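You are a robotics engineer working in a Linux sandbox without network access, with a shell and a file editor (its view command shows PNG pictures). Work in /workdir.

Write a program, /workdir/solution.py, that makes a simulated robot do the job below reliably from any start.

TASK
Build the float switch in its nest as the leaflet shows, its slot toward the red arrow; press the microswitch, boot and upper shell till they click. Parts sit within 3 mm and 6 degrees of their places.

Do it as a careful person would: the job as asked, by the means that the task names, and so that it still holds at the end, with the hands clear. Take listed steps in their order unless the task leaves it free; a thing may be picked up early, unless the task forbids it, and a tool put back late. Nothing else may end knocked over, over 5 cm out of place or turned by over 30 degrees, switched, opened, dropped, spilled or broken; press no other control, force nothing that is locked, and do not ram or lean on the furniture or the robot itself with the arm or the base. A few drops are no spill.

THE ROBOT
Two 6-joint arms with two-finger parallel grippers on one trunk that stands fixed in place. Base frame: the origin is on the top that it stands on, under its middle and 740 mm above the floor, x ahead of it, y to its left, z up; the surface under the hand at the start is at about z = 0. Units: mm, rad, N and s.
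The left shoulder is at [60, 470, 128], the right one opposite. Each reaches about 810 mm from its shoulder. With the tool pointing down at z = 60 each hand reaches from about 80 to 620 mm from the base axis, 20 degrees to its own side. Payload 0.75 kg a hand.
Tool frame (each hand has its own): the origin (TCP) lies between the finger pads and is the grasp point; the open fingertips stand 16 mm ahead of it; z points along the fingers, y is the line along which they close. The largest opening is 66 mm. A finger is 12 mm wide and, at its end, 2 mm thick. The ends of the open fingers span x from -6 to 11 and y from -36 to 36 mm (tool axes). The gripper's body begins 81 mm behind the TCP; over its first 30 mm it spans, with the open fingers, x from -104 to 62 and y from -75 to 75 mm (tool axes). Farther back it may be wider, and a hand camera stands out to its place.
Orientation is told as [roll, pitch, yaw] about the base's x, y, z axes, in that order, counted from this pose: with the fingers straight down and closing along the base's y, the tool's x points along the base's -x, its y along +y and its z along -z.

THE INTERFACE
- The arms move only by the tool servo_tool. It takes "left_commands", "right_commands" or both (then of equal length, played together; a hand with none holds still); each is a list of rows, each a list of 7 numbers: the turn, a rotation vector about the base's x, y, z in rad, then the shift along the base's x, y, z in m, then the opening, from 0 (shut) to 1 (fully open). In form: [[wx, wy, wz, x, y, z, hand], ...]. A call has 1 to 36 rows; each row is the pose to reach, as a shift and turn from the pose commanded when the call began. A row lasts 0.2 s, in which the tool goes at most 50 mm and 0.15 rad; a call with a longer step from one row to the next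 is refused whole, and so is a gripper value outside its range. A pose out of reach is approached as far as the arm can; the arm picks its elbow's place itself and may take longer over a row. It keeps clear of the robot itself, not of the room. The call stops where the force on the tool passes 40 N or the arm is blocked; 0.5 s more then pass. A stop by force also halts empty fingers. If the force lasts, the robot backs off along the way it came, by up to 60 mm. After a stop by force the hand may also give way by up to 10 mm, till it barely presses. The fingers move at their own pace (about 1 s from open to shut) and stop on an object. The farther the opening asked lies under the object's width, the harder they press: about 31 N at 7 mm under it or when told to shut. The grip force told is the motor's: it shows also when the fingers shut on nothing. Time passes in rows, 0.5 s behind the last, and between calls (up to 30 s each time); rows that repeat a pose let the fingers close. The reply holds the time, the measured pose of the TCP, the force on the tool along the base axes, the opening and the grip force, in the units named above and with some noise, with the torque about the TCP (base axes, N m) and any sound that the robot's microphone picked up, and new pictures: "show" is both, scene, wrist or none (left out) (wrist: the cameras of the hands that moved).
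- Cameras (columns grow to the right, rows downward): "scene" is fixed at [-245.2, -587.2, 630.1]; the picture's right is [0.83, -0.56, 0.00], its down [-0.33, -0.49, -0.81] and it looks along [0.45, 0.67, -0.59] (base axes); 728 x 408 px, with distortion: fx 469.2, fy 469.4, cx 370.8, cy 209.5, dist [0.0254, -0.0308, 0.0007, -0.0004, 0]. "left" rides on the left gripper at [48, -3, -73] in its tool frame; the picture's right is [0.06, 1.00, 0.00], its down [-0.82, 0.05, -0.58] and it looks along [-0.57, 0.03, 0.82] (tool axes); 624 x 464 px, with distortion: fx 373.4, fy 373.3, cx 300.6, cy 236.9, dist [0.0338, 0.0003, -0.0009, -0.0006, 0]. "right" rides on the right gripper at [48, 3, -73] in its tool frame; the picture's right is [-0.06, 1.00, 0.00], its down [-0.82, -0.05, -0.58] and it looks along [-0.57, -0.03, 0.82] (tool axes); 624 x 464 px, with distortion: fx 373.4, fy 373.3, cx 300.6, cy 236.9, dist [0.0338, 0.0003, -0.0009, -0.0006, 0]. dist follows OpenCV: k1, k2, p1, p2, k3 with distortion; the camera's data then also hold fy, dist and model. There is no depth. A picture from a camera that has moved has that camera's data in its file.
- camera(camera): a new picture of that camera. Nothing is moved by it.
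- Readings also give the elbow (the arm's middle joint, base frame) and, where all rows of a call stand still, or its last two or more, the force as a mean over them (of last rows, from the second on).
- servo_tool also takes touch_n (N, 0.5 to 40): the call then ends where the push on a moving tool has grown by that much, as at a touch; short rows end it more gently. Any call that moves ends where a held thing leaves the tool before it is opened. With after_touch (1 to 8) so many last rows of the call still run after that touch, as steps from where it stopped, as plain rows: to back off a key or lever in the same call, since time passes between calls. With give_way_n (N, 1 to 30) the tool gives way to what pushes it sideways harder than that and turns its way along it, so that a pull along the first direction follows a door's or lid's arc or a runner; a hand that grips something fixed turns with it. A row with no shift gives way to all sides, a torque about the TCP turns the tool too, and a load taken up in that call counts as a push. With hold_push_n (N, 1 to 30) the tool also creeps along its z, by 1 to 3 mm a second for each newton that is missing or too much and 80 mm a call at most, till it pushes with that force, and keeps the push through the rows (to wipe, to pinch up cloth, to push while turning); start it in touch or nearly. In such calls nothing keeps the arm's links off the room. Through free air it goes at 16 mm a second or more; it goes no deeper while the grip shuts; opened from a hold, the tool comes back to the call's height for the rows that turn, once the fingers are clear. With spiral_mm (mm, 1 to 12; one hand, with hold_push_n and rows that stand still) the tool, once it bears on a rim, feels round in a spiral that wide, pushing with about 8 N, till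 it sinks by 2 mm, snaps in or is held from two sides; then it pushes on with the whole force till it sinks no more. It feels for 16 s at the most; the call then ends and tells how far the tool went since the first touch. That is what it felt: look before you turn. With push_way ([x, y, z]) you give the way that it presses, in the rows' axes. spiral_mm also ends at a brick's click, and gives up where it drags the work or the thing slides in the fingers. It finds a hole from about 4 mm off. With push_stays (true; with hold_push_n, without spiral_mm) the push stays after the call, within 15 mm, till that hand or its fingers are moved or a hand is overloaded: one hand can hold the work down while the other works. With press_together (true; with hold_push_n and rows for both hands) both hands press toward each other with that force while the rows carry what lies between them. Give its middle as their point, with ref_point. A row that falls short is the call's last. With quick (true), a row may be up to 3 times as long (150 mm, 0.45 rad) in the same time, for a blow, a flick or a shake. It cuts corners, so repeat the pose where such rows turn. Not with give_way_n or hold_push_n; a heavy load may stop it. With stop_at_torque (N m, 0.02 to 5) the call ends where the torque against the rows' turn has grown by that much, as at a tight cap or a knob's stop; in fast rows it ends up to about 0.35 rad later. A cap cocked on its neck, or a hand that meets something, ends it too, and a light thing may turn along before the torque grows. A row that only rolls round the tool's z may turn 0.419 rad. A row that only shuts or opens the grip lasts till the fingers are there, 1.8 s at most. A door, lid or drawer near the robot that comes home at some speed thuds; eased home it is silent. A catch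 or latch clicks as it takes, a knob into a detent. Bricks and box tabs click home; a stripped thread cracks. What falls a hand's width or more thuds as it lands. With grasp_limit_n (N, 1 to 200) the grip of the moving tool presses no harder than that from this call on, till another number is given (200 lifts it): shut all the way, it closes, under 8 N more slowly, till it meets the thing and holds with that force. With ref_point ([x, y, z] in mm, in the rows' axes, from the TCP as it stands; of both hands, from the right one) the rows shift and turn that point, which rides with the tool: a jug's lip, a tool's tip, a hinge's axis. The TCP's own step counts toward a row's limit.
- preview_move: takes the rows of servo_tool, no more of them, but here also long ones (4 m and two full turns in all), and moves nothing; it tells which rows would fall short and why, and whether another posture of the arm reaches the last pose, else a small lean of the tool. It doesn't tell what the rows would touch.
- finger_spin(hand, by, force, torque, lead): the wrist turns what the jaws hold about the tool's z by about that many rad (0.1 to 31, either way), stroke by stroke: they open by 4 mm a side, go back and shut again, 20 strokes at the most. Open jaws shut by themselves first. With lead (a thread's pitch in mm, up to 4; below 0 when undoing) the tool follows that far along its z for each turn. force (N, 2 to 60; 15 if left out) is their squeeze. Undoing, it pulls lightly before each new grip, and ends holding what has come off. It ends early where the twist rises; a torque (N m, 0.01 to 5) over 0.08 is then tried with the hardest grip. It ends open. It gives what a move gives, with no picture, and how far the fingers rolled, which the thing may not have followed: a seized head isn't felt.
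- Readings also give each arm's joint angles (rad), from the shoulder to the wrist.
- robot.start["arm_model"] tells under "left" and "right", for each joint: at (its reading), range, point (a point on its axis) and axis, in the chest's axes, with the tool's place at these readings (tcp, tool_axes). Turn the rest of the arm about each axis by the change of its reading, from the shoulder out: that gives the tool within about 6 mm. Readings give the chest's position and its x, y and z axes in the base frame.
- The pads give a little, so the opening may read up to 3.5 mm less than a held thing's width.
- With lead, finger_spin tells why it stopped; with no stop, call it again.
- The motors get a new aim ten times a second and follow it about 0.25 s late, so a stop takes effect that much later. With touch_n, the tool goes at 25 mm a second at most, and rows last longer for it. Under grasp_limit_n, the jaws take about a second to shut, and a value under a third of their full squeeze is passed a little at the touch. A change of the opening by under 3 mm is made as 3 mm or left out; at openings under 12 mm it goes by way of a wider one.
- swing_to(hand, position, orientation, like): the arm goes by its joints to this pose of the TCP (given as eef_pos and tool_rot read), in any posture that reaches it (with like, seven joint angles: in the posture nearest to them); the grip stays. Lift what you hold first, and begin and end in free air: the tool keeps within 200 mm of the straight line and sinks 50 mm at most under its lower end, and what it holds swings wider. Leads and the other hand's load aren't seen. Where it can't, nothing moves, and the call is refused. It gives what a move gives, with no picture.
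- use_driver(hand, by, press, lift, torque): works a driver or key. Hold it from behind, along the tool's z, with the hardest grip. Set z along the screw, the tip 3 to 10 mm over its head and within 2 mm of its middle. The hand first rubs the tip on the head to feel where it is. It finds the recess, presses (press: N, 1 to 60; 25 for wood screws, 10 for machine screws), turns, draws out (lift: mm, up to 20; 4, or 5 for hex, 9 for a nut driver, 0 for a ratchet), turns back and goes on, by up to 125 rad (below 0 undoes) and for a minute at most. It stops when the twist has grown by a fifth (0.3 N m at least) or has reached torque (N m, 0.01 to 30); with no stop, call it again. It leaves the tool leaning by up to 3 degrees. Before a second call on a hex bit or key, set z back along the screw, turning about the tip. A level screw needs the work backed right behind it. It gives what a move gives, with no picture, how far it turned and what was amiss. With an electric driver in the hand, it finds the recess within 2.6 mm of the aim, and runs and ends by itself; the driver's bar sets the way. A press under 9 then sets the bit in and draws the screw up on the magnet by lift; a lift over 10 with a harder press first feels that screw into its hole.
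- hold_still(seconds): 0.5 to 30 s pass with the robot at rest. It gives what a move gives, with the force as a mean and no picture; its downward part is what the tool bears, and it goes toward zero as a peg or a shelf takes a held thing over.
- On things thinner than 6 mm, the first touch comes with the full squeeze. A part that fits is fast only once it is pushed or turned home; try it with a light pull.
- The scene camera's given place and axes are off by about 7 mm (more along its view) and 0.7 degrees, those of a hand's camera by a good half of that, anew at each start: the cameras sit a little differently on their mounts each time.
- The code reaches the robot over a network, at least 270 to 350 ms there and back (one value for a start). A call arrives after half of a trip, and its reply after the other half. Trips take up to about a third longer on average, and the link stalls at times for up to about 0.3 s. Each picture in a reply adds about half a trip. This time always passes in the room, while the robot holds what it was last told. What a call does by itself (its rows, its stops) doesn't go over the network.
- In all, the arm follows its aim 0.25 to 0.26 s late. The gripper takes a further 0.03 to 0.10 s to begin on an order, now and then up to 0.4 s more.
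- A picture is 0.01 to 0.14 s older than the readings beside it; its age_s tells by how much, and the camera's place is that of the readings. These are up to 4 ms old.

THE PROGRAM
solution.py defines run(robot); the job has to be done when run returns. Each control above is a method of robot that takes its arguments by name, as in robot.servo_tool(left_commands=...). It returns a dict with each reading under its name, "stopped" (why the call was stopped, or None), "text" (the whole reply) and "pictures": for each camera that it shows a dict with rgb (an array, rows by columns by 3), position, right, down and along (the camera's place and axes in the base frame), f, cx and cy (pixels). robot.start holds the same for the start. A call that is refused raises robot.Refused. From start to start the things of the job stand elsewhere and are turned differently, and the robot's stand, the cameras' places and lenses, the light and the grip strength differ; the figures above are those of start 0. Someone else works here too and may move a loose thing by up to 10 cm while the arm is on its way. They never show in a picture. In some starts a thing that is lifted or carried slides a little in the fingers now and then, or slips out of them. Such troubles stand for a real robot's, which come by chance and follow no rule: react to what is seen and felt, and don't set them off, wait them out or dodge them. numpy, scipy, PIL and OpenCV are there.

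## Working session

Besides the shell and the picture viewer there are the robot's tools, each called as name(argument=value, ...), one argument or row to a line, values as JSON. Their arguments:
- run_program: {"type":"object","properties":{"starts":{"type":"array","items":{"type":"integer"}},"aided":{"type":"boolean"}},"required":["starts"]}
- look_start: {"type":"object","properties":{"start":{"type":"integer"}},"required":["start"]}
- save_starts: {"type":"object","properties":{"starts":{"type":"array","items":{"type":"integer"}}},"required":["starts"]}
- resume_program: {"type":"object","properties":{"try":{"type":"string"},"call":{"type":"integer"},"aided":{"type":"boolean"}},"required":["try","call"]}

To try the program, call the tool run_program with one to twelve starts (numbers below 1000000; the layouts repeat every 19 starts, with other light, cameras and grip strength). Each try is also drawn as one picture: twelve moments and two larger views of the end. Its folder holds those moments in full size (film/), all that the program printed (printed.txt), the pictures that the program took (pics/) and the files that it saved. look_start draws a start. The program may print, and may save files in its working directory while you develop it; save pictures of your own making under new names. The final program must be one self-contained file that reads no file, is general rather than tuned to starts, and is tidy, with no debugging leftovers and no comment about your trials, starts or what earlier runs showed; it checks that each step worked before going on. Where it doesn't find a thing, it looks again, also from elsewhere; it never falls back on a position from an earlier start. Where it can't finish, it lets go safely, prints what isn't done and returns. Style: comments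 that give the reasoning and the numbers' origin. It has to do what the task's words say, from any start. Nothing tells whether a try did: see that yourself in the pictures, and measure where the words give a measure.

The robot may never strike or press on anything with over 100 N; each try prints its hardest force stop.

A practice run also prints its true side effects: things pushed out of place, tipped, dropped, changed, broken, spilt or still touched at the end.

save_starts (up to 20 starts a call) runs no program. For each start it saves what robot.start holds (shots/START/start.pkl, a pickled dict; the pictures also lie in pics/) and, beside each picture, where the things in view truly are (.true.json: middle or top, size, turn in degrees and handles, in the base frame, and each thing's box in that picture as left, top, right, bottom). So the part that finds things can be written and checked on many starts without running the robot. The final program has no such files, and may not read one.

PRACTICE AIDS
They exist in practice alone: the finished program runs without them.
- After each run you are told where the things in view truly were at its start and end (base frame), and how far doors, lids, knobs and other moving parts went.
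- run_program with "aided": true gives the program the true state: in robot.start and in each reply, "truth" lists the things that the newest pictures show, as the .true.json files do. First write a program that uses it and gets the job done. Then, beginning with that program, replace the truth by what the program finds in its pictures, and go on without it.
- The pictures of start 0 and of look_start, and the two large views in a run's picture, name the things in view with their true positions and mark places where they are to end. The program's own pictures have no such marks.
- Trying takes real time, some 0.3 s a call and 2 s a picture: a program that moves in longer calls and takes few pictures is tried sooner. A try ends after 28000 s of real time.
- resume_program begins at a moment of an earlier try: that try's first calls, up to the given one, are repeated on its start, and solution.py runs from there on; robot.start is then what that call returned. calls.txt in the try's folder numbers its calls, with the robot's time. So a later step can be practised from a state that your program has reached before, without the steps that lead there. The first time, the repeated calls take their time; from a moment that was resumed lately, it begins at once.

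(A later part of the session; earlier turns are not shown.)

View /workdir/tmp/m.png

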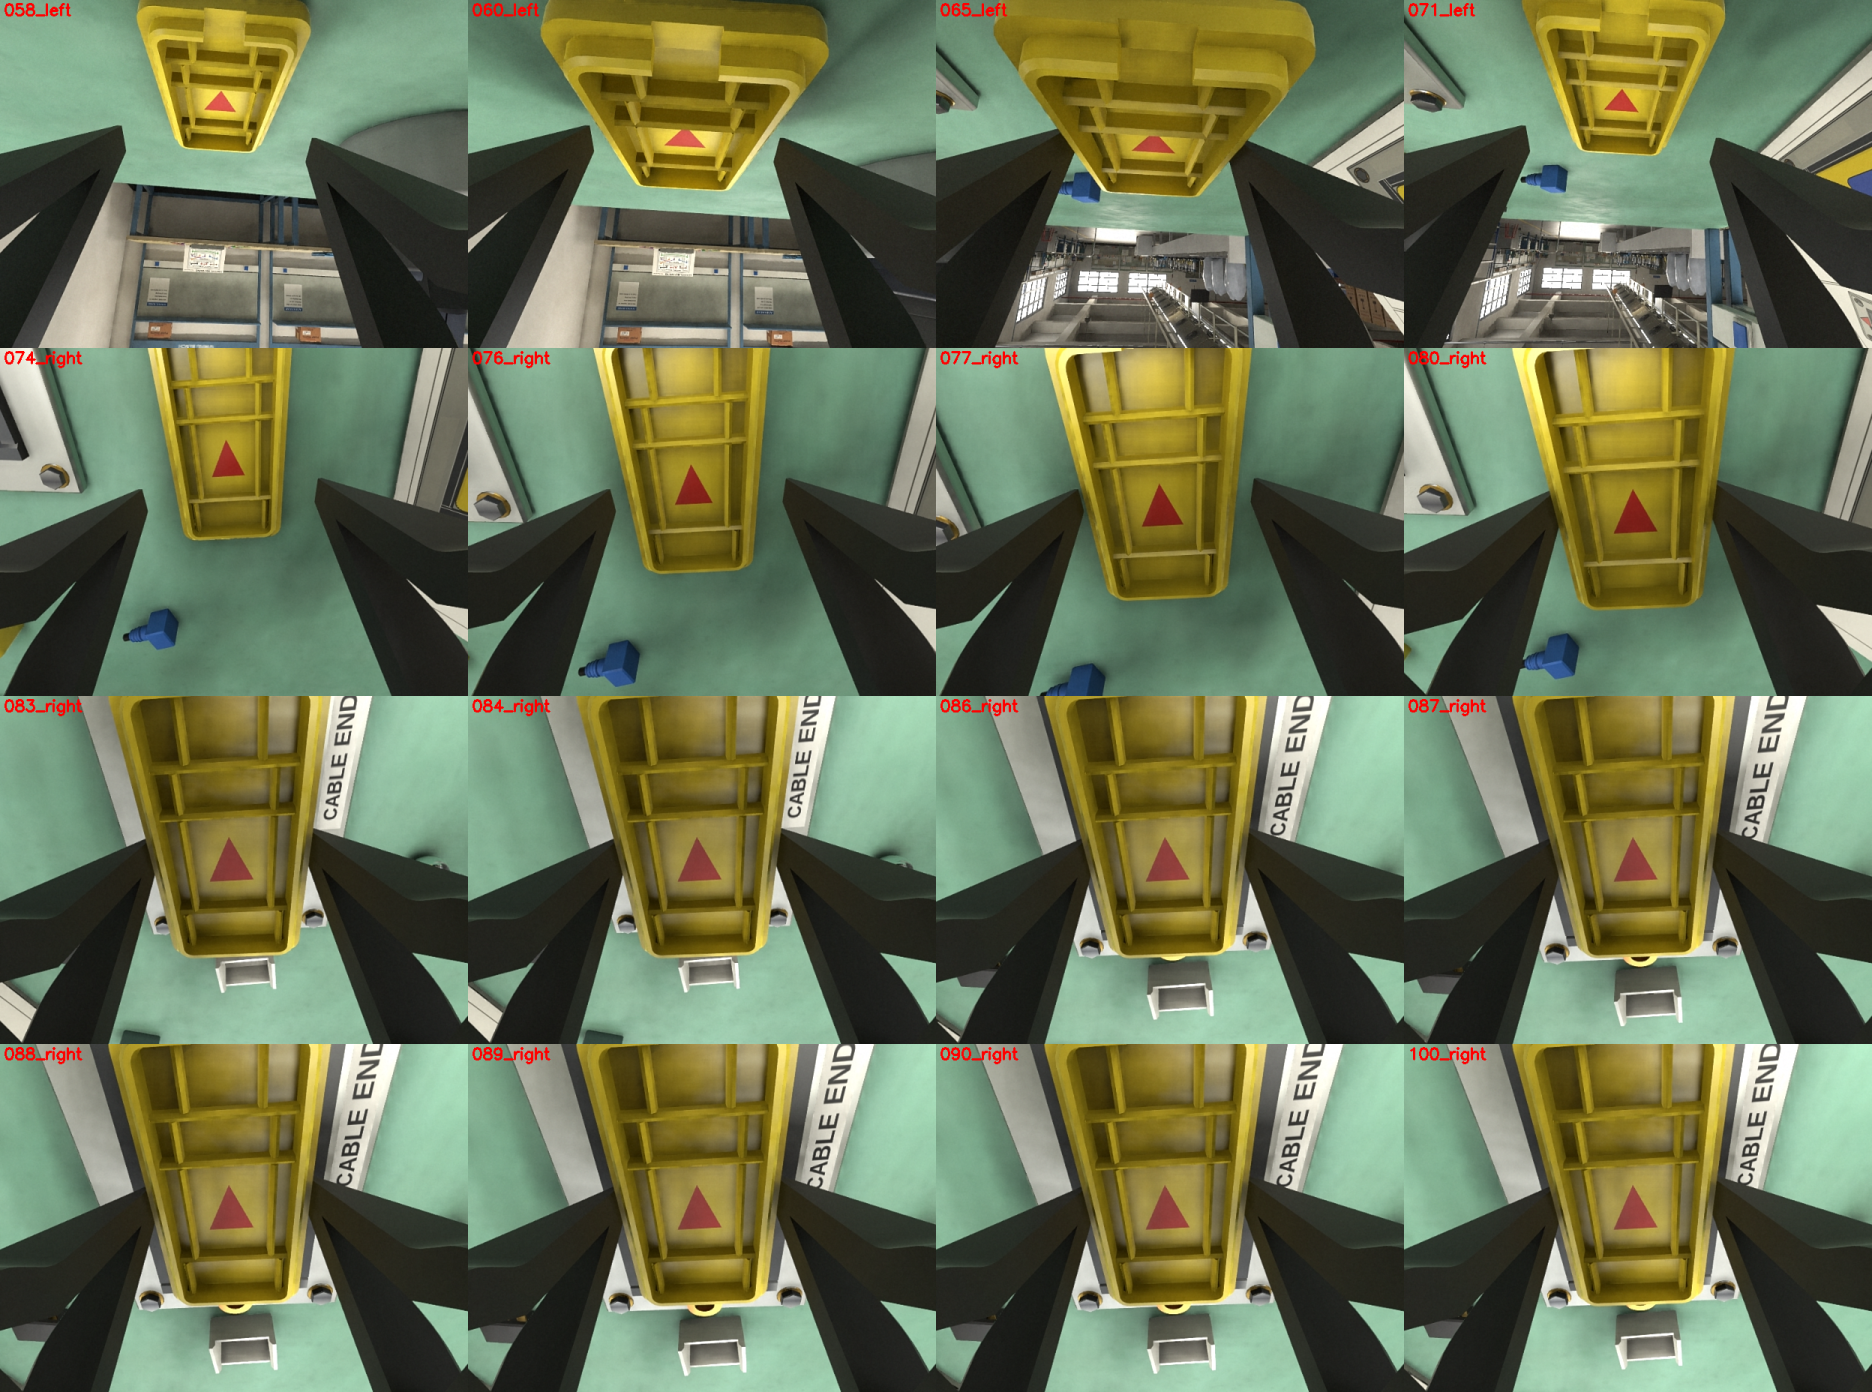

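```bash
cd /workdir && ./mk.sh; cat src/c_arm.py src/d_scene.py
```

```text
# ---------------------------------------------------------------- the arms

JOINTS = [0, 1, 3, 4, 5, 6]        # the third of the seven readings is no joint
DOWN = np.diag([-1.0, 1.0, -1.0])  # the tool's axes at roll = pitch = yaw = 0
FULL_OPENING = 66.0
# preview_move finds the robot's body in the way outside these angles of the first joint, less 0.02.
SWIVEL = (-1.0, 1.325)
# For each joint, measured in free moves and by pressing on the table: the angle by which it sags and that by which
# friction holds it back, each as a constant and per lever (see Arm.levers), and its stiffness in N mm per rad.
SAG = np.array([[0, 2.4, 0, 1.4, 0, 0], [0, -15.9, -6.5, -21, 0, 0]]) / 1000
FRICTION = np.array([[2.7, 4.2, 7.0, 2.6, 3.6, 2.7], [0, 9.1, 0, 0, 0, 0]]) / 1000
STIFFNESS = np.array([200, 185, 480, 37, 74, 37]) * 1000.0


def tool_turn(yaw=0.0, lean=(0.0, 0.0)):
    """The tool's axes, pointing down, turned by yaw and then leant about the base's x and y."""
    return turn([*lean, 0]) @ turn(UP * yaw) @ DOWN


def eased(steps):
    """Shares of a move up to 1 that start and end gently, none larger than 1 / steps."""
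    count = int(1.6 * steps) + 1
    shares = np.arange(1, count + 1) / count
    return shares - 0.1 * np.sin(2 * np.pi * shares)


class Arm:
    """One arm. q are the motors' angles; the true angles differ by errors that Scene estimates.
    Moves are worked out joint by joint, since each joint sags and sticks in its own way."""

    # How large the errors may be: the joints' offsets (which put the hand 2 to 6 degrees off), the camera's
    # turn and shift on its mount (0.35 degrees, 3.5 mm), and each joint's flex per lever of the hand's weight.
    DOUBT = np.array([0.04] * 6 + [0.006] * 3 + [3.5] * 3 + [0.001] + [0.02] * 4 + [0.001])

    def __init__(self, robot, side):
        self.robot, self.side, self.sign = robot, side, 1 if side == 'left' else -1
        start, model = robot.start, robot.start['arm_model'][side]
        chest = pose(start['chest position'], squared_up(start['chest axes']))
        self.home = np.array(model['at'])[JOINTS]
        self.limits = np.array(model['range'])[JOINTS] + [0.1, -0.1]
        self.limits[0] = SWIVEL
        self.limits[3, :], self.limits[4, 0] = (-1.5, 1.5), 0.3  # clear of the wrist's singular, straight posture
        self.limits[2, 0] = 0.3  # and of the stretched one, where the elbow loses its say
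        self.pivots = apply(chest, np.array(model['point'])[JOINTS])
        self.axes = np.array([chest[:3, :3] @ axis / norm(axis) for axis in np.array(model['axis'])[JOINTS]])
        self.home_tool = chest @ pose(model['tcp'], squared_up(model['tool_axes']))
        self.errors, self.slop = np.zeros(len(self.DOUBT)), np.zeros(6)
        # For each joint: command - angle = constant + sag * lever + friction * direction, learnt as it goes.
        self.lag = np.c_[SAG.T, np.ones(6)]
        self.lag_doubt = np.array([np.diag([0.003, 0.002, 0.12]) ** 2] * 6)
        self.command, self.command_known, self.aimed_opening = None, False, FULL_OPENING
        self.table_tone, self.load, self.heard = None, None, ''
        self.read(start)
        camera = start['pictures'][side]
        axes = squared_up([camera[key] for key in ('right', 'down', 'along')])
        self.mount = inv(self.chain(self.q)[0]) @ pose(camera['position'], axes)

    def chain(self, angles):
        """The tool's pose, and each joint's axis and pivot, at these angles."""
        R, p, axes, pivots = np.eye(3), np.zeros(3), np.empty((6, 3)), np.empty((6, 3))
        for k, change in enumerate(angles - self.home):
            axes[k], pivots[k] = R @ self.axes[k], R @ self.pivots[k] + p
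            R = R @ turn(self.axes[k] * change)
            p = pivots[k] - R @ self.pivots[k]
        return pose(p, R) @ self.home_tool, axes, pivots

    def levers(self, angles):
        """The lever that the hand's weight, taken to lie in the gripper's body, has on each joint, in units of 300 mm."""
        T, axes, pivots = self.chain(angles)
        return -cross(axes, apply(T, [-20, 0, -110]) - pivots)[:, 2] / 300

    def inverse(self, T, angles):
        """Newton's method from angles to the ones that give the pose T; None if there are none."""
        for _ in range(25):
            now, axes, pivots = self.chain(angles)
            change = np.linalg.solve(np.c_[axes, cross(axes, now[:3, 3] - pivots)].T, step_to(T, now))
            angles = angles + change * min(1, 0.4 / max(abs(change).max(), 1e-9))
            if abs(change).max() < 1e-4:
                return angles
        return None

    def true_angles(self, q):
        return q + self.errors[:6] + self.errors[12:] * self.levers(q + self.errors[:6])

    def tool(self, q=None):
        """Where the tool truly is, or would be at the motor angles q."""
        return self.chain(self.true_angles(self.q if q is None else q) + self.slop)[0]

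    def camera_mount(self):
        return nudged(self.mount, self.errors[6:12])

    def solve(self, T, near=None, spare=0.0):
        """Motor angles that truly put the tool at T, or None where it can't get to with spare rad in hand."""
        if near is None:
            # Start elbow up and swivelled toward the wrist, which lies 200 mm behind the tool and reaches 615 mm.
            wrist = apply(T, [0, 0, -200]) - self.pivots[1]
            swivel = np.arctan2(-self.sign * wrist[1], wrist[0])
            if norm(wrist) > 615 or swivel > SWIVEL[1] + 0.15:
                return None
            near = np.r_[swivel, 0.3, 1.6, 0, 1.2, 0]
            near[5] = turn_of(inv(self.chain(near)[0]) @ T)[2] * np.sign(self.axes[5] @ self.home_tool[:3, 2])
        angles = self.inverse(T, near)
        if angles is None:
            return None
        q = angles - self.slop - self.errors[:6] - self.errors[12:] * self.levers(angles)
        return q if ((q > self.limits[:, 0] + spare) & (q < self.limits[:, 1] - spare)).all() else None

    def solve_near(self, T, q, beyond):
        """Like solve, for a small move from q that may pass the limits by beyond rad, as they have some in hand."""
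        q = self.solve(T, q + self.errors[:6], -beyond)
        if q is None:
            raise Trouble(f'the {self.side} arm has no straight way there')
        return q

    def read(self, reply):
        roll, pitch, yaw = reply[self.side + '_tool_rot']
        T = pose(reply[self.side + '_eef_pos'], turn([0, 0, yaw]) @ turn([0, pitch, 0]) @ turn([roll, 0, 0]) @ DOWN)
        # The pose is told more finely than the angles are.
        self.q = self.inverse(T, np.array(reply[self.side + '_joint angles'])[JOINTS])
        self.reply, self.opening = reply, reply[self.side + '_opening']
        self.heard += str(reply.get('heard', ''))

    def call(self, control, **arguments):
        try:
            self.read(getattr(self.robot, control)(**arguments))
        except self.robot.Refused as refusal:
            raise Trouble(f'the robot refused a move ({refusal})') from refusal

    def swing(self, q):
        """Go by swing_to. It is the one move that leaves the commanded pose known, which rows count from."""
        T = self.chain(q + self.sag(q))[0]
        R = T[:3, :3] @ DOWN
        angles = np.arctan2(R[2, 1], R[2, 2]), -np.arcsin(R[2, 0]), np.arctan2(R[1, 0], R[0, 0])
        self.call('swing_to', hand=self.side, position=T[:3, 3].tolist(), orientation=list(map(float, angles)),
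                  like=np.insert(q, 2, 0).tolist())
        self.command, self.command_known = q + self.sag(q), True

    def sag(self, q):
        return self.lag[:, 0] + self.lag[:, 1] * self.levers(q)

    def friction(self, q):
        return FRICTION[0] + FRICTION[1] * abs(self.levers(q))

    def send(self, commands, look=False):
        """Play joint commands as rows, within servo_tool's 0.15 rad and 50 mm a row and 36 rows a call."""
        rows = [self.command]
        for goal in commands:
            start, step = rows[-1], step_to(self.chain(goal)[0], self.chain(rows[-1])[0])
            count = int(max(norm(step[:3]) / 0.14, norm(step[3:]) / 45)) + 1
            rows += [start + (goal - start) * (k + 1) / count for k in range(count)]
        for first in range(1, len(rows), 36):
            batch, origin = rows[first:first + 36], self.chain(self.command)[0]
            steps = [step_to(self.chain(row)[0], origin) / [1, 1, 1, 1000, 1000, 1000] for row in batch]
            played = [[*map(float, step), float(self.aimed_opening) / FULL_OPENING] for step in steps]
            show = 'wrist' if look and first + 36 >= len(rows) else 'none'
            self.call('servo_tool', show=show, **{self.side + '_commands': played})
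            self.command = batch[-1]
            if self.reply['stopped'] or 'out of reach' in self.reply['text']:
                # The commanded pose has become the measured one, from which the arm may have sagged since.
                self.command, self.command_known = self.q + self.sag(self.q) / 2, False
                raise Trouble(f"the {self.side} arm stopped short: {self.reply['stopped'] or 'out of reach'}")

    def lead(self, q, ways):
        """The command that drags each joint to q against its friction, coming this way."""
        return q + self.sag(q) + self.lag[:, 2] * self.friction(q) * ways

    def follow(self, path, look=False, free=True, press=0.0):
        """Take the motors through a list of angles, pressing down with press N on the way. At the end the
        command goes back to the middle of the band in which friction holds each joint, so that it rests.
        Only a move through free air tells how the joints lag."""
        steps = np.diff(np.vstack([self.q, *path]), axis=0)
        ways = np.sign(steps) * (abs(steps).sum(0) > 0.0006)  # under half an encoder step, a joint is left alone
        commands = [self.lead(q, way) + (self.push(q, press) if press else 0) for q, way in zip(path, ways)]
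        self.send(commands + [commands[-1]] * 2 + [self.lead(path[-1], 0)], look)  # two rows let the arm catch up
        if free and self.command_known:
            self.learn(path[-1], ways[-1], abs(steps).sum(0).max())

    def learn(self, goal, ways, distance):
        """One Kalman step per joint on how far it fell short. Joints stop with a scatter of 0.002 rad,
        and the farther the arm has gone, the less holds of what was learnt before."""
        for k, (lever, way, friction) in enumerate(zip(self.levers(goal), ways, self.friction(goal))):
            doubt, slope = self.lag_doubt[k], np.array([1, lever, way * friction])
            doubt[0, 0] += 0.0005 ** 2 + (0.003 * min(distance, 1)) ** 2
            gain = doubt @ slope / (slope @ doubt @ slope + 0.002 ** 2) * abs(way)
            self.lag[k] += gain * np.clip(goal[k] - self.q[k], -0.02, 0.02)
            doubt -= np.outer(gain, slope @ doubt)

    def line(self, goal, stride, start=None):
        """Angles along the straight line from the angles start to the pose goal, about stride mm apart."""
        path = [self.q if start is None else start]
        origin = self.tool(path[0])
        step = step_to(goal, origin)
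        for share in eased(max(norm(step[3:]) / stride, norm(step[:3]) / 0.1)):
            path.append(self.solve_near(nudged(origin, step * share), path[-1], 0.012))
        return path[1:]

    def go(self, goal, stride=5.0, look=False, free=True):
        """Go straight to a pose, at stride mm a row."""
        self.follow(self.line(goal, stride), look, free)

    def push(self, q, force):
        """How far beyond the angles q the soft joints must be aimed for the fingertips to press down with force N."""
        T, axes, pivots = self.chain(self.true_angles(q))
        return -cross(axes, apply(T, TIP) - pivots)[:, 2] * force / STIFFNESS

    def jaws(self, opening, look=False):
        self.aimed_opening = float(np.clip(opening, 0, FULL_OPENING))
        self.send([self.command] * 2, look)


# ---------------------------------------------------------------- what the cameras have seen

class View:
    """A hand camera's picture with the motor angles it was taken at."""

    def __init__(self, arm):
        self.arm, self.q, self.slop, self.settled = arm, arm.q, np.zeros(6), False
        self.picture = Picture(arm.reply['pictures'][arm.side])
        self.opening = max(arm.opening, 0)
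        tone = self.picture.table_tone()
        self.table_tone = arm.table_tone = arm.table_tone if tone is None else tone
        self.screens = []  # what the hand holds
        self.cover()

    def chain(self):
        return self.arm.chain(self.arm.true_angles(self.q) + self.slop)

    def camera(self):
        """Where the camera truly was, by the latest estimate."""
        return self.chain()[0] @ self.arm.camera_mount()

    def cover(self):
        """Mark what the fingers and their slides hide."""
        slides = [loft(None, [rect(18, 45, z, x=-7, y=side * (50 + self.opening / 2)) for z in (-55, -27)])
                  for side in (1, -1)]
        for solids in (finger_shape(self.opening, -55), slides):
            self.picture.paint(self.picture.covered, Mesh(solids, 30), inv(self.arm.camera_mount()), 4)

    @lru_cache(2)
    def colours(self):
        return self.picture.colours(self.table_tone)


class Thing:
    """A part for as long as it stays in one place: its pose, and a first guess at that with its doubt.
    Unless told otherwise, it lies flat on the table, at any place and turn."""

    def __init__(self, part, T, doubt=(0.002, 0.002, 1, 50, 50, 0.1)):
        self.part, self.pose, self.guess, self.doubt = part, T, T, np.array(doubt, float)


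class Scene:
    """Finds by least squares, from all sightings together, where the things are and how each arm's
    readings and camera mount are off. The readings alone put the hand some degrees and mm wrong."""

    SLOP = 0.0012  # rad per joint and picture that this model leaves unexplained; the encoders step by 0.0015

    def __init__(self, arms):
        self.arms, self.sightings = arms, []
        self.lasting = None  # so many first sightings stay; of the others the latest 50, to keep solving quick

    def add(self, view, thing, fit):
        """Keep an edge fit of a thing (None: of the view's own fingers)."""
        offset, doubt = fit.verdict()
        self.sightings.append((view, thing, fit.T, offset, np.linalg.cholesky(inv(doubt)).T))

    def solve(self, rounds=2):
        """Gauss-Newton rounds over the arms' errors, the things' poses and the views' slop."""
        if self.lasting:
            del self.sightings[self.lasting:-50]
        views = list(dict.fromkeys(s[0] for s in self.sightings))
        things = list(dict.fromkeys(s[1] for s in self.sightings if s[1]))
        members = [*self.arms, *things, *views]
        doubts = [Arm.DOUBT] * len(self.arms) + [t.doubt for t in things] + [np.full(6, self.SLOP)] * len(views)
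        ends = np.cumsum([len(d) for d in doubts])
        slots = {m: np.arange(end - len(d), end) for m, d, end in zip(members, doubts, ends)}
        stiffness = np.concatenate(doubts) ** -2.0
        for _ in range(rounds):
            H = np.diag(stiffness)
            pull = -stiffness * np.concatenate([arm.errors for arm in self.arms]
                                               + [step_to(thing.pose, thing.guess) for thing in things]
                                               + [view.slop for view in views])
            chains = {view: (*view.chain(), view.arm.levers(view.q + view.arm.errors[:6])) for view in views}
            for view, thing, seen, offset, whiten in self.sightings:
                tool, axes, pivots, levers = chains[view]
                camera, target = tool @ view.arm.camera_mount(), thing.pose if thing else tool
                rest = whiten @ (offset - step_to(inv(camera) @ target, seen))
                # How the pose that is seen changes with each joint's angle and with the camera's mount.
                own, origin = tool[:3, :3].T, target[:3, 3]
                joints = -np.c_[axes, cross(axes, origin - pivots)].T * bool(thing)
                mount = -np.block([[own, cross(own, origin - camera[:3, 3])], [np.zeros((3, 3)), own]]).T
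                J, at = [joints, mount, joints * levers, joints], [slots[view.arm], slots[view]]
                if thing:
                    J, at = J + [np.eye(6)], at + [slots[thing]]
                J, at = whiten @ np.kron(np.eye(2), camera[:3, :3].T) @ np.hstack(J), np.concatenate(at)
                # A sighting that is some 7 doubts off the others loses its say, once its view has had one round.
                weight = 1 / (1 + rest @ rest / 50) if view.settled else 1
                H[np.ix_(at, at)] += weight * J.T @ J
                pull[at] += weight * J.T @ rest
            step = cho_solve(cho_factor(H), pull)
            for arm in self.arms:
                arm.errors = arm.errors + step[slots[arm]]
            for thing in things:
                thing.pose = nudged(thing.pose, step[slots[thing]])
            for view in views:
                view.slop, view.settled = view.slop + step[slots[view]], True

    def sight_fingers(self, view):
        """The fingers' outline ties the camera to the tool. Its mount may be 8 mm off: 35 pixels."""
        T = inv(view.arm.camera_mount())
        fit = EdgeFit(view.picture, Mesh(finger_shape(view.opening, -10), 0.7), T, mask=0 * view.picture.covered)
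        keep = fit.outline & (fit.points[:, 2] > -8)
        fit.points, fit.ways, fit.outline = fit.points[keep], fit.ways[keep], fit.outline[keep]
        fit.slide(45)
        fit.refine(fit.T, np.diag([0.01] * 3 + [3, 3, 5]) ** 2, (8, 6, 4, 3, 2, 1.5, 1, 1))
        if fit.score > 0.6:
            self.add(view, None, fit)
```

run_program(
  starts=[65],
  aided=true,
)

```text
start 65: the program ran to its end; ended at 2291 s after 777 calls; force stops 0; side effects: none; picture: runs/024_start65/film.png
truly, at the start (base frame, mm): lower float shell middle [42.0, 141.0, 8.0], turned 5.0 degrees; ballast weight middle [294.0, 206.0, 12.0], turned -115.0 degrees; ball cage middle [186.0, 86.0, 11.0], turned 4.0 degrees; steel ball middle [84.0, 14.0, 10.0], turned 72.0 degrees; microswitch middle [310.0, 66.0, 6.0], turned -160.0 degrees; cable boot middle [270.0, -236.0, 11.0], turned -159.0 degrees; upper float shell middle [120.0, -204.0, 16.0], turned 109.0 degrees; float switch leaflet middle [486.0, 42.0, 133.0], turned -78.0 degrees
truly, at the end (base frame, mm): lower float shell middle [312.0, -171.0, 8.0], turned -131.0 degrees; ballast weight middle [189.0, 7.0, 20.0], turned -90.0 degrees; ball cage middle [189.0, -22.0, 19.0], turned 88.0 degrees; steel ball middle [189.0, -22.0, 21.0], turned 111.0 degrees; microswitch middle [295.0, -56.0, 10.0], turned -90.0 degrees; cable boot middle [270.0, -236.0, 11.0], turned -158.0 degrees; upper float shell middle [120.0, -204.0, 16.0], turned 109.0 degrees; float switch leaflet middle [486.0, 42.0, 133.0], turned -78.0 degrees
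Trying again: the lower shell does not go home.
Trying again: the lower shell does not go home.
Trying again: the lower shell does not go home.
Trying again: the lower shell does not go home.
Trying again: the lower shell does not go home.
Trying again: the lower shell does not go home.
Trying again: the weight is not to be seen in its place.
Trying again: the weight is not to be seen where it was.
Trying again: the microswitch does not go home.
Trying again: the microswitch does not go home.
Trying again: the microswitch does not go home.
Trying again: the microswitch does not go home.
Trying again: the microswitch does not go home.
Trying again: the microswitch does not go home.
Trying again: the microswitch does not go home.
Trying again: the microswitch does not go home.
Trying again: the microswitch does not go home.
Not done, as the microswitch would not go in. Still to go in: microswitch, boot, upper shell.
 777 END cpu 321 clock 2290.8 pics 379
```

```bash
cd /workdir && head -150 runs/024_start65/trace.txt | cut -c1-200
```

```text
  24     sight nest 0.93 0.89 [ 1.4  3.4 -0.  -1.4 -2.9 -7.1]
  24     sight nest 0.91 0.74 [-0.3 -0.4  0.3 -1.6 -1.4 -0.6]
  24     sight nest 0.18 0.85 [ 0.2 -1.4 -4.3  4.3  4.3  9.5]
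  24     sight nest 0.9 0.76 [-0.1 -0.4  0.1 -1.   1.6 -0.3]
  24     sight nest 0.91 0.65 [ 0.2  0.4 -0.5  2.2  0.5  0.2]
  24     sight nest 0.89 0.65 [-0.3  0.4 -0.2 -3.5  1.1 -1.2]
  25     sight nest 0.83 0.85 [-0.2  0.   0.4 -0.  -1.6  0.6]
  26     sight nest 0.94 0.76 [ 0.1 -0.2  0.   0.1  0.4 -1.1]
  27     sight nest 0.86 0.63 [-0.1 -0.1  0.1 -0.5 -0.7 -0.2]
  28     sight nest 0.84 0.61 [-0.2 -0.1 -0.   0.   0.  -0. ]
  30     sight nest 0.89 0.71 [ 0.2  0.3  0.2  0.4  0.1 -0.1]
  32     sight nest 0.87 0.88 [ 0.5  0.2 -0.1  3.9  3.1 -0.2]
  33     sight nest 0.93 0.75 [ 0.2  0.2  0.1 -5.6  3.5  0.6]
  34     sight nest 0.92 0.68 [-0.4 -0.2  0.1 -2.1  2.4 -0.5]
  35     sight nest 0.89 0.67 [-0.1 -0.1 -0.1 -1.  -0.8 -1. ]
  37     sight nest 0.86 0.71 [ 0.9  0.2 -0.2  4.9 -2.2 -0.2]
  38   found cage 0.88 0.94 [192.1  84.2   0. ] [0. 0. 1.] [0.8] [('weight', (0.52))]
  38   found weight 0.86 0.89 [298.  205.1   0. ] [0. 0. 1.] [0.5] [('microswitch', (0.46))]
  38   found upper shell 0.82 1.0 [ 124.  -202.1    0. ] [0. 0. 1.] [] [('cage', (0.16))]
  38   found microswitch 0.79 0.91 [316.   75.2   6.1] [-1.  0.  0.] [0.5] [('weight', (0.3))]
  38   found boot 0.76 0.87 [ 286.9 -232.1    0. ] [0. 0. 1.] [] []
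  38   found lower shell 0.66 0.82 [ 48.3 140.2   0. ] [0. 0. 1.] [0.1] []
  38   found ball 0.91 [88.1 10.9  0. ]
  38 MOVE lower shell left [330. -90.   0.] tilt 40 cost 14.6 at [ 46.6 138.2  -0. ]
  40     locate lower shell 0.74 0.97 [-0.1  0.   0.1 -0.5  0.4 -0.6]
  40    off [ -0.2  -0.2   0.1 -31.7  -3.2 -38.4]
  41     locate lower shell 0.72 0.98 [ 0.  -0.1 -0.1 -0.1 -0.  -0.3]
  41    off [ -0.2  -0.1   0.  -13.   -0.9 -14.8]
  42     locate lower shell 0.74 0.99 [ 0.  -0.  -0.1  0.   0.2 -0.3]
  42    off [-0.1 -0.1 -0.2 -4.6 -0.2 -5. ]
  43    grip [ 0.3 -0.1 -0.5 -0.8  0.5 -0.8]
  44    closed 56.9 58.0 32.6
  45     load 0.74 0.92 [ 0.3  0.1 -0.   0.1 -0.   0.1] [ 0.2  0.1 -0.   0.1 -0.   0.1] 
  46     load 0.72 0.92 [ 0.4  0.1 -0.   0.1 -0.1  0.1] [ 0.3  0.1 -0.   0.1 -0.1  0.1] 
  48    down 2 [ 0.  -0.   0.2  1.3  0.9 -0.2] [-3.7  5.3 -1.3]
  51     locate lower shell 0.73 0.96 [ 0.   0.  -0.4  3.2 -0.  -0.5]
  51 MOVE lower shell right into nest tilt 0 cost 0.9 at [334.6 -89.   -0. ]
  53     locate lower shell 0.76 0.87 [ 0.3 -0.1 -0.2  2.3  0.2  0.2]
  53    off [  0.5  -0.1  -0.3  -0.    3.2 -48.2]
  54     locate lower shell 0.73 0.89 [ 0.2 -0.  -0.   0.5  0.5 -0.1]
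  54    off [ -0.2  -0.   -0.2   0.3  -0.4 -22. ]
  55     locate lower shell 0.71 0.89 [ 0.1 -0.   0.1  0.3  0.2 -0.4]
  55    off [ 0.  -0.2 -0.2  0.6  0.3 -6.5]
  56    grip [-0.1 -0.   0.  -0.6 -0.9  0.8]
  57    closed 56.9 58.0 33.3
  58     load 0.72 0.87 [-0.  -0.   0.   0.2  1.5  0.1] [-0.  -0.   0.   0.2  1.4  0.1] 
  60     load 0.77 0.87 [-0.  -0.   0.   0.2  1.5  0.1] [ 0.  -0.   0.   0.1  1.4  0.1] 
  60     sight nest 0.93 0.1 [ 0.2 -0.  -0.2 -0.4  0.2 -0.5]
  60    hover 32 [-0.1 -0.1 -0.4  1.7 -1.9 32.1]
  61     load 0.77 0.87 [-0.  -0.   0.   0.2  1.5  0.1] [ 0.  -0.   0.   0.2  1.4  0.1] 
  61     sight nest 0.91 0.11 [-0.1 -0.1 -0.1 -0.4  0.3 -0.3]
  61    hover 32 [ 0.2  0.   0.2 -0.5  1.9 32.3]
  62     load 0.78 0.87 [ 0.  -0.   0.   0.2  1.5  0.1] [ 0.  -0.   0.   0.1  1.4  0.1] 
  62     sight nest 0.91 0.1 [ 0.2  0.1 -0.1 -0.3 -0.  -0.3]
  62    hover 32 [-0.  -0.   0.   1.2  0.2 31.7]
  63     load 0.79 0.87 [0.  0.  0.  0.2 1.5 0.1] [0.  0.  0.  0.2 1.4 0.1] 
  63     sight nest 0.87 0.19 [ 0.1  0.  -0.1  0.1 -0.4 -0.1]
  63    hover 13 [ 0.1  0.   0.1 -0.2 -0.  14. ]
  64     load 0.79 0.87 [0.  0.  0.  0.2 1.5 0.1] [0.  0.  0.  0.2 1.4 0.1] 
  64     sight nest 0.88 0.23 [ 0.1 -0.1 -0.1 -0.1 -0.2 -0.2]
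  64    hover 8 [-0.1 -0.1  0.1 -0.  -0.3  9.2]
  65    down [ 0.4 -0.1  0.3  0.2  1.5  5.2] [0.6 2.3 1.5] 
  66    circled [ 0.1 -0.2  0.   0.1  2.6  4.9] [2.  2.4 0. ] 
  67    down [ 0.7 -0.1  0.1  0.1  2.7  4.9] [3.1 5.6 3.1] 
  68    circled [-0.  -0.1 -0.2  0.1  2.6  4.9] [ 0.9 -0.8  2.6] 
  69    down [ 0.5 -0.3 -0.2  0.1  2.6  4.9] [-1.2 -1.3  3.2] 
  70    press 4 [ 0.5 -0.3 -0.2  0.2  2.5  4.9] [-2.8 -5.4 13.6] 
  71    relaxed [ 0.5 -0.3 -0.2  0.2  2.6  4.9] [ 0.4 -1.3  9.5] 
  72     load 0.78 0.87 [0.  0.  0.  0.2 1.5 0.1] [0.  0.  0.  0.2 1.4 0.1] 
  72     sight nest 0.87 0.19 [ 0.2 -0.1 -0.1 -0.1  0.1 -0. ]
  72    hover 13 [-0.1  0.   0.2 -0.7  0.4 13.5]
  73     load 0.77 0.87 [0.  0.  0.  0.2 1.5 0.1] [0.  0.  0.  0.2 1.4 0.1] 
  73     sight nest 0.87 0.19 [ 0.1  0.  -0.   0.  -0.2 -0.1]
  73    hover 13 [ 0.1 -0.1  0.2 -0.1  0.8 13.1]
  74     load 0.8 0.87 [0.  0.  0.  0.2 1.5 0.1] [0.  0.  0.  0.2 1.4 0.1] 
  74     sight nest 0.87 0.2 [ 0.1  0.1 -0.1 -0.3 -0.1  0. ]
  74    hover 13 [ 0.   0.1 -0.  -0.7  0.2 12.8]
  75     load 0.77 0.87 [0.  0.  0.  0.2 1.5 0.1] [0.  0.  0.  0.2 1.4 0.1] 
  75     sight nest 0.87 0.22 [ 0.1 -0.  -0.  -0.1 -0.2 -0.2]
  75    hover 8 [-0.1 -0.1  0.1 -0.1  1.   8.8]
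  76     load 0.8 0.87 [ 0.  -0.   0.   0.2  1.5  0. ] [ 0.  -0.   0.   0.2  1.4  0.1] 
  76     sight nest 0.87 0.22 [ 0.1  0.  -0.1  0.  -0.1 -0.1]
  76    hover 8 [ 0.2  0.   0.  -0.6  1.7  9. ]
  77     load 0.79 0.87 [0.  0.  0.  0.2 1.5 0. ] [ 0.1 -0.   0.   0.2  1.4  0.1] 
  77     sight nest 0.87 0.22 [ 0.1  0.  -0.  -0.  -0.  -0.1]
  77    hover 8 [ 0.2 -0.1  0.1 -0.2  1.4  8.6]
  78     load 0.79 0.87 [0.  0.  0.  0.2 1.5 0.1] [0.  0.  0.  0.2 1.4 0.1] 
  78     sight nest 0.88 0.22 [ 0.1  0.1 -0.1 -0.1 -0.2 -0. ]
  78    hover 8 [ 0.2 -0.   0.   0.   1.1  8.5]
  79    down [ 0.4 -0.   0.1  0.3  0.8  4.8] [2.3 6.1 5.6] 
  80    circled [ 0.1  0.  -0.2  0.2 -0.3  4.8] [1.3 3.7 3.6] 
  81    down [ 0.5 -0.  -0.2  0.2 -0.4  4.9] [-0.7  2.2  6.3] 
  82    circled [ 0.2  0.  -0.3  0.1  0.7  5.1] [1.  3.6 4.2] 
  83    down [ 0.4 -0.1 -0.3  0.1  0.8  5. ] [ 0.4 -4.3  3.5] 
  84    press 4 [ 0.4 -0.1 -0.3  0.3  0.7  5. ] [-0.6 -2.6 14.4] 
  85    relaxed [ 0.4 -0.1 -0.3  0.2  0.8  5. ] [ 0.5  3.  10.2] 
  85 TROUBLE the lower shell does not go home
  87     load 0.77 0.87 [ 0.  -0.   0.   0.2  1.5  0.1] [ 0.  -0.   0.   0.2  1.4  0.1] 
  89    down 2 [-0.  -0.1 -0.   0.2  0.5  0.2] [1.1 0.9 1.5]
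  92     locate lower shell 0.82 0.89 [-0.  -0.1  0.  -0.1  0.6  0.5]
  93     locate lower shell 0.68 1.0 [ 0.2 -0.1 -0.1  1.   1.   0.2]
  93     instead ((0.57), (0.68), array([ 0. ,  0. ,  0.3,  1.4,  2.4, -0. ]))
  93 MOVE lower shell right into nest tilt 0 cost 2.8 at [330.6 -59.    0. ]
  94     locate lower shell 0.78 1.0 [-0.1 -0.   0.  -0.9 -1.4  0.3]
  94    off [ -0.    0.2   0.   -0.8  -1.6 -49.8]
  95     locate lower shell 0.8 1.0 [-0.  -0.   0.   0.3  0.6  0. ]
  95    off [ -0.2  -0.1  -0.1   0.6   0.4 -23.6]
  96     locate lower shell 0.76 1.0 [ 0.1 -0.1 -0.   0.2  0.2 -0. ]
  96    off [ 0.1 -0.1 -0.2  0.6  0.8 -6.8]
  97    grip [ 0.2 -0.1 -0.1  0.3  1.5 -0.3]
  98    closed 56.9 58.0 32.6
  99     load 0.75 0.97 [ 0.1 -0.1  0.4  0.2  1.2  0.1] [ 0.  -0.1  0.4  0.2  1.1  0.1] 
 100     load 0.74 0.97 [ 0.  -0.1  0.5  0.2  1.2  0.1] [ 0.  -0.1  0.4  0.2  1.1  0.1] 
 100     sight nest 0.84 0.29 [-0.1 -0.1  0.  -0.2 -0.2 -0.3]
 100    hover 32 [ 0.   0.   0.1  1.  -0.  31.2]
 101     load 0.75 0.97 [ 0.  -0.1  0.4  0.2  1.2  0. ] [ 0.  -0.1  0.4  0.2  1.1  0.1] 
 101     sight nest 0.86 0.36 [-0.1  0.  -0.  -0.1  0.  -0.2]
 101    hover 13 [-0.1 -0.1 -0.4  0.5  0.1 13.1]
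 102     load 0.76 0.97 [ 0.  -0.1  0.5  0.2  1.2  0. ] [ 0.  -0.1  0.4  0.2  1.1  0.1] 
 102     sight nest 0.85 0.37 [-0.1  0.  -0.1 -0.   0.2 -0.3]
 102    hover 8 [ 0.1  0.  -0.2  0.5  1.7  7.9]
 103     load 0.76 0.97 [ 0.  -0.1  0.4  0.2  1.2  0. ] [ 0.  -0.1  0.4  0.2  1.1  0.1] 
 103     sight nest 0.85 0.4 [-0.  -0.  -0.1  0.1  0.1 -0.2]
 103    hover 8 [-0.1 -0.1 -0.1  0.1  0.   6.7]
 104    down [ 0.4  0.  -0.1  0.   0.3  3.5] [ 0.4 -4.9  0.2] 
 105    circled [ 0.  -0.  -0.3 -0.   1.   3.5] [0.3 1.5 3.2] 
 106    down [ 0.2 -0.1 -0.3 -0.1  1.1  3.4] [1.7 2.9 5.6] 
 107    circled [ 0.   0.1 -0.3  0.1  1.6  3.6] [-1.   1.3  1.3] 
 108    down [ 0.4 -0.  -0.3  0.1  1.6  3.6] [-1.1  3.3  4.2] 
 109    press 4 [ 0.6 -0.  -0.2  0.2  1.5  3.6] [ 2.6  6.4 16.6] 
 110    relaxed [ 0.6 -0.  -0.2  0.1  1.5  3.6] [ 1.8  7.5 10.1] 
 111     load 0.76 0.97 [ 0.  -0.   0.4  0.2  1.2  0. ] [ 0.  -0.   0.3  0.2  1.1  0.1] 
 111     sight nest 0.86 0.36 [-0.1 -0.  -0.1  0.1  0.3 -0.2]
 111    hover 13 [-0.   0.   0.  -0.3 -0.6 12.1]
 112     load 0.75 0.97 [ 0.  -0.   0.4  0.2  1.2  0. ] [ 0.  -0.   0.3  0.2  1.1  0.1] 
 112     sight nest 0.86 0.38 [-0.   0.1 -0.1 -0.1  0.2 -0.3]
 112    hover 8 [-0.1 -0.1  0.   0.4  0.   8. ]
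 113    down [ 0.3 -0.1  0.   0.1  0.5  3.6] [-1.9 -9.5 -2.1] 
 114    circled [ 0.2 -0.1 -0.2  0.2  2.2  3.6] [0.  1.4 1.3] 
 115    down [ 0.7 -0.2 -0.2  0.3  2.2  3.5] [ 1.7 -0.3  1.8] 
 116    circled [ 0.1 -0.1 -0.2  0.4  0.3  3.8] [-2.1 -2.5  1.3] 
 117    down [ 0.4 -0.2 -0.2  0.4  0.8  3.7] [2.  0.7 1.5] 
 118    press 4 [ 0.5 -0.3 -0.2  0.5  0.8  3.6] [ 2.9  6.9 18. ] 
 119    relaxed [ 0.5 -0.3 -0.2  0.5  0.8  3.7] [ 4.5  7.5 10.6] 
 119 TROUBLE the lower shell does not go home
 121     load 0.75 0.97 [ 0.  -0.   0.4  0.2  1.2  0.1] [ 0.  -0.   0.3  0.2  1.1  0.1] 
 123    down 2 [ 0.1  0.  -0.2 -0.9  1.   0.1] [-2.4 -1.   1.5]
 126     locate lower shell 0.79 1.0 [-0.   0.  -0.1 -0.3 -0.   0.3]
 127     locate lower shell 0.69 1.0 [ 0.2 -0.2 -0.   1.   1.2  0.2]
 127     instead ((0.59), (0.69), array([ 0. , -0. ,  0.5,  2.4,  2. , -0. ]))
```

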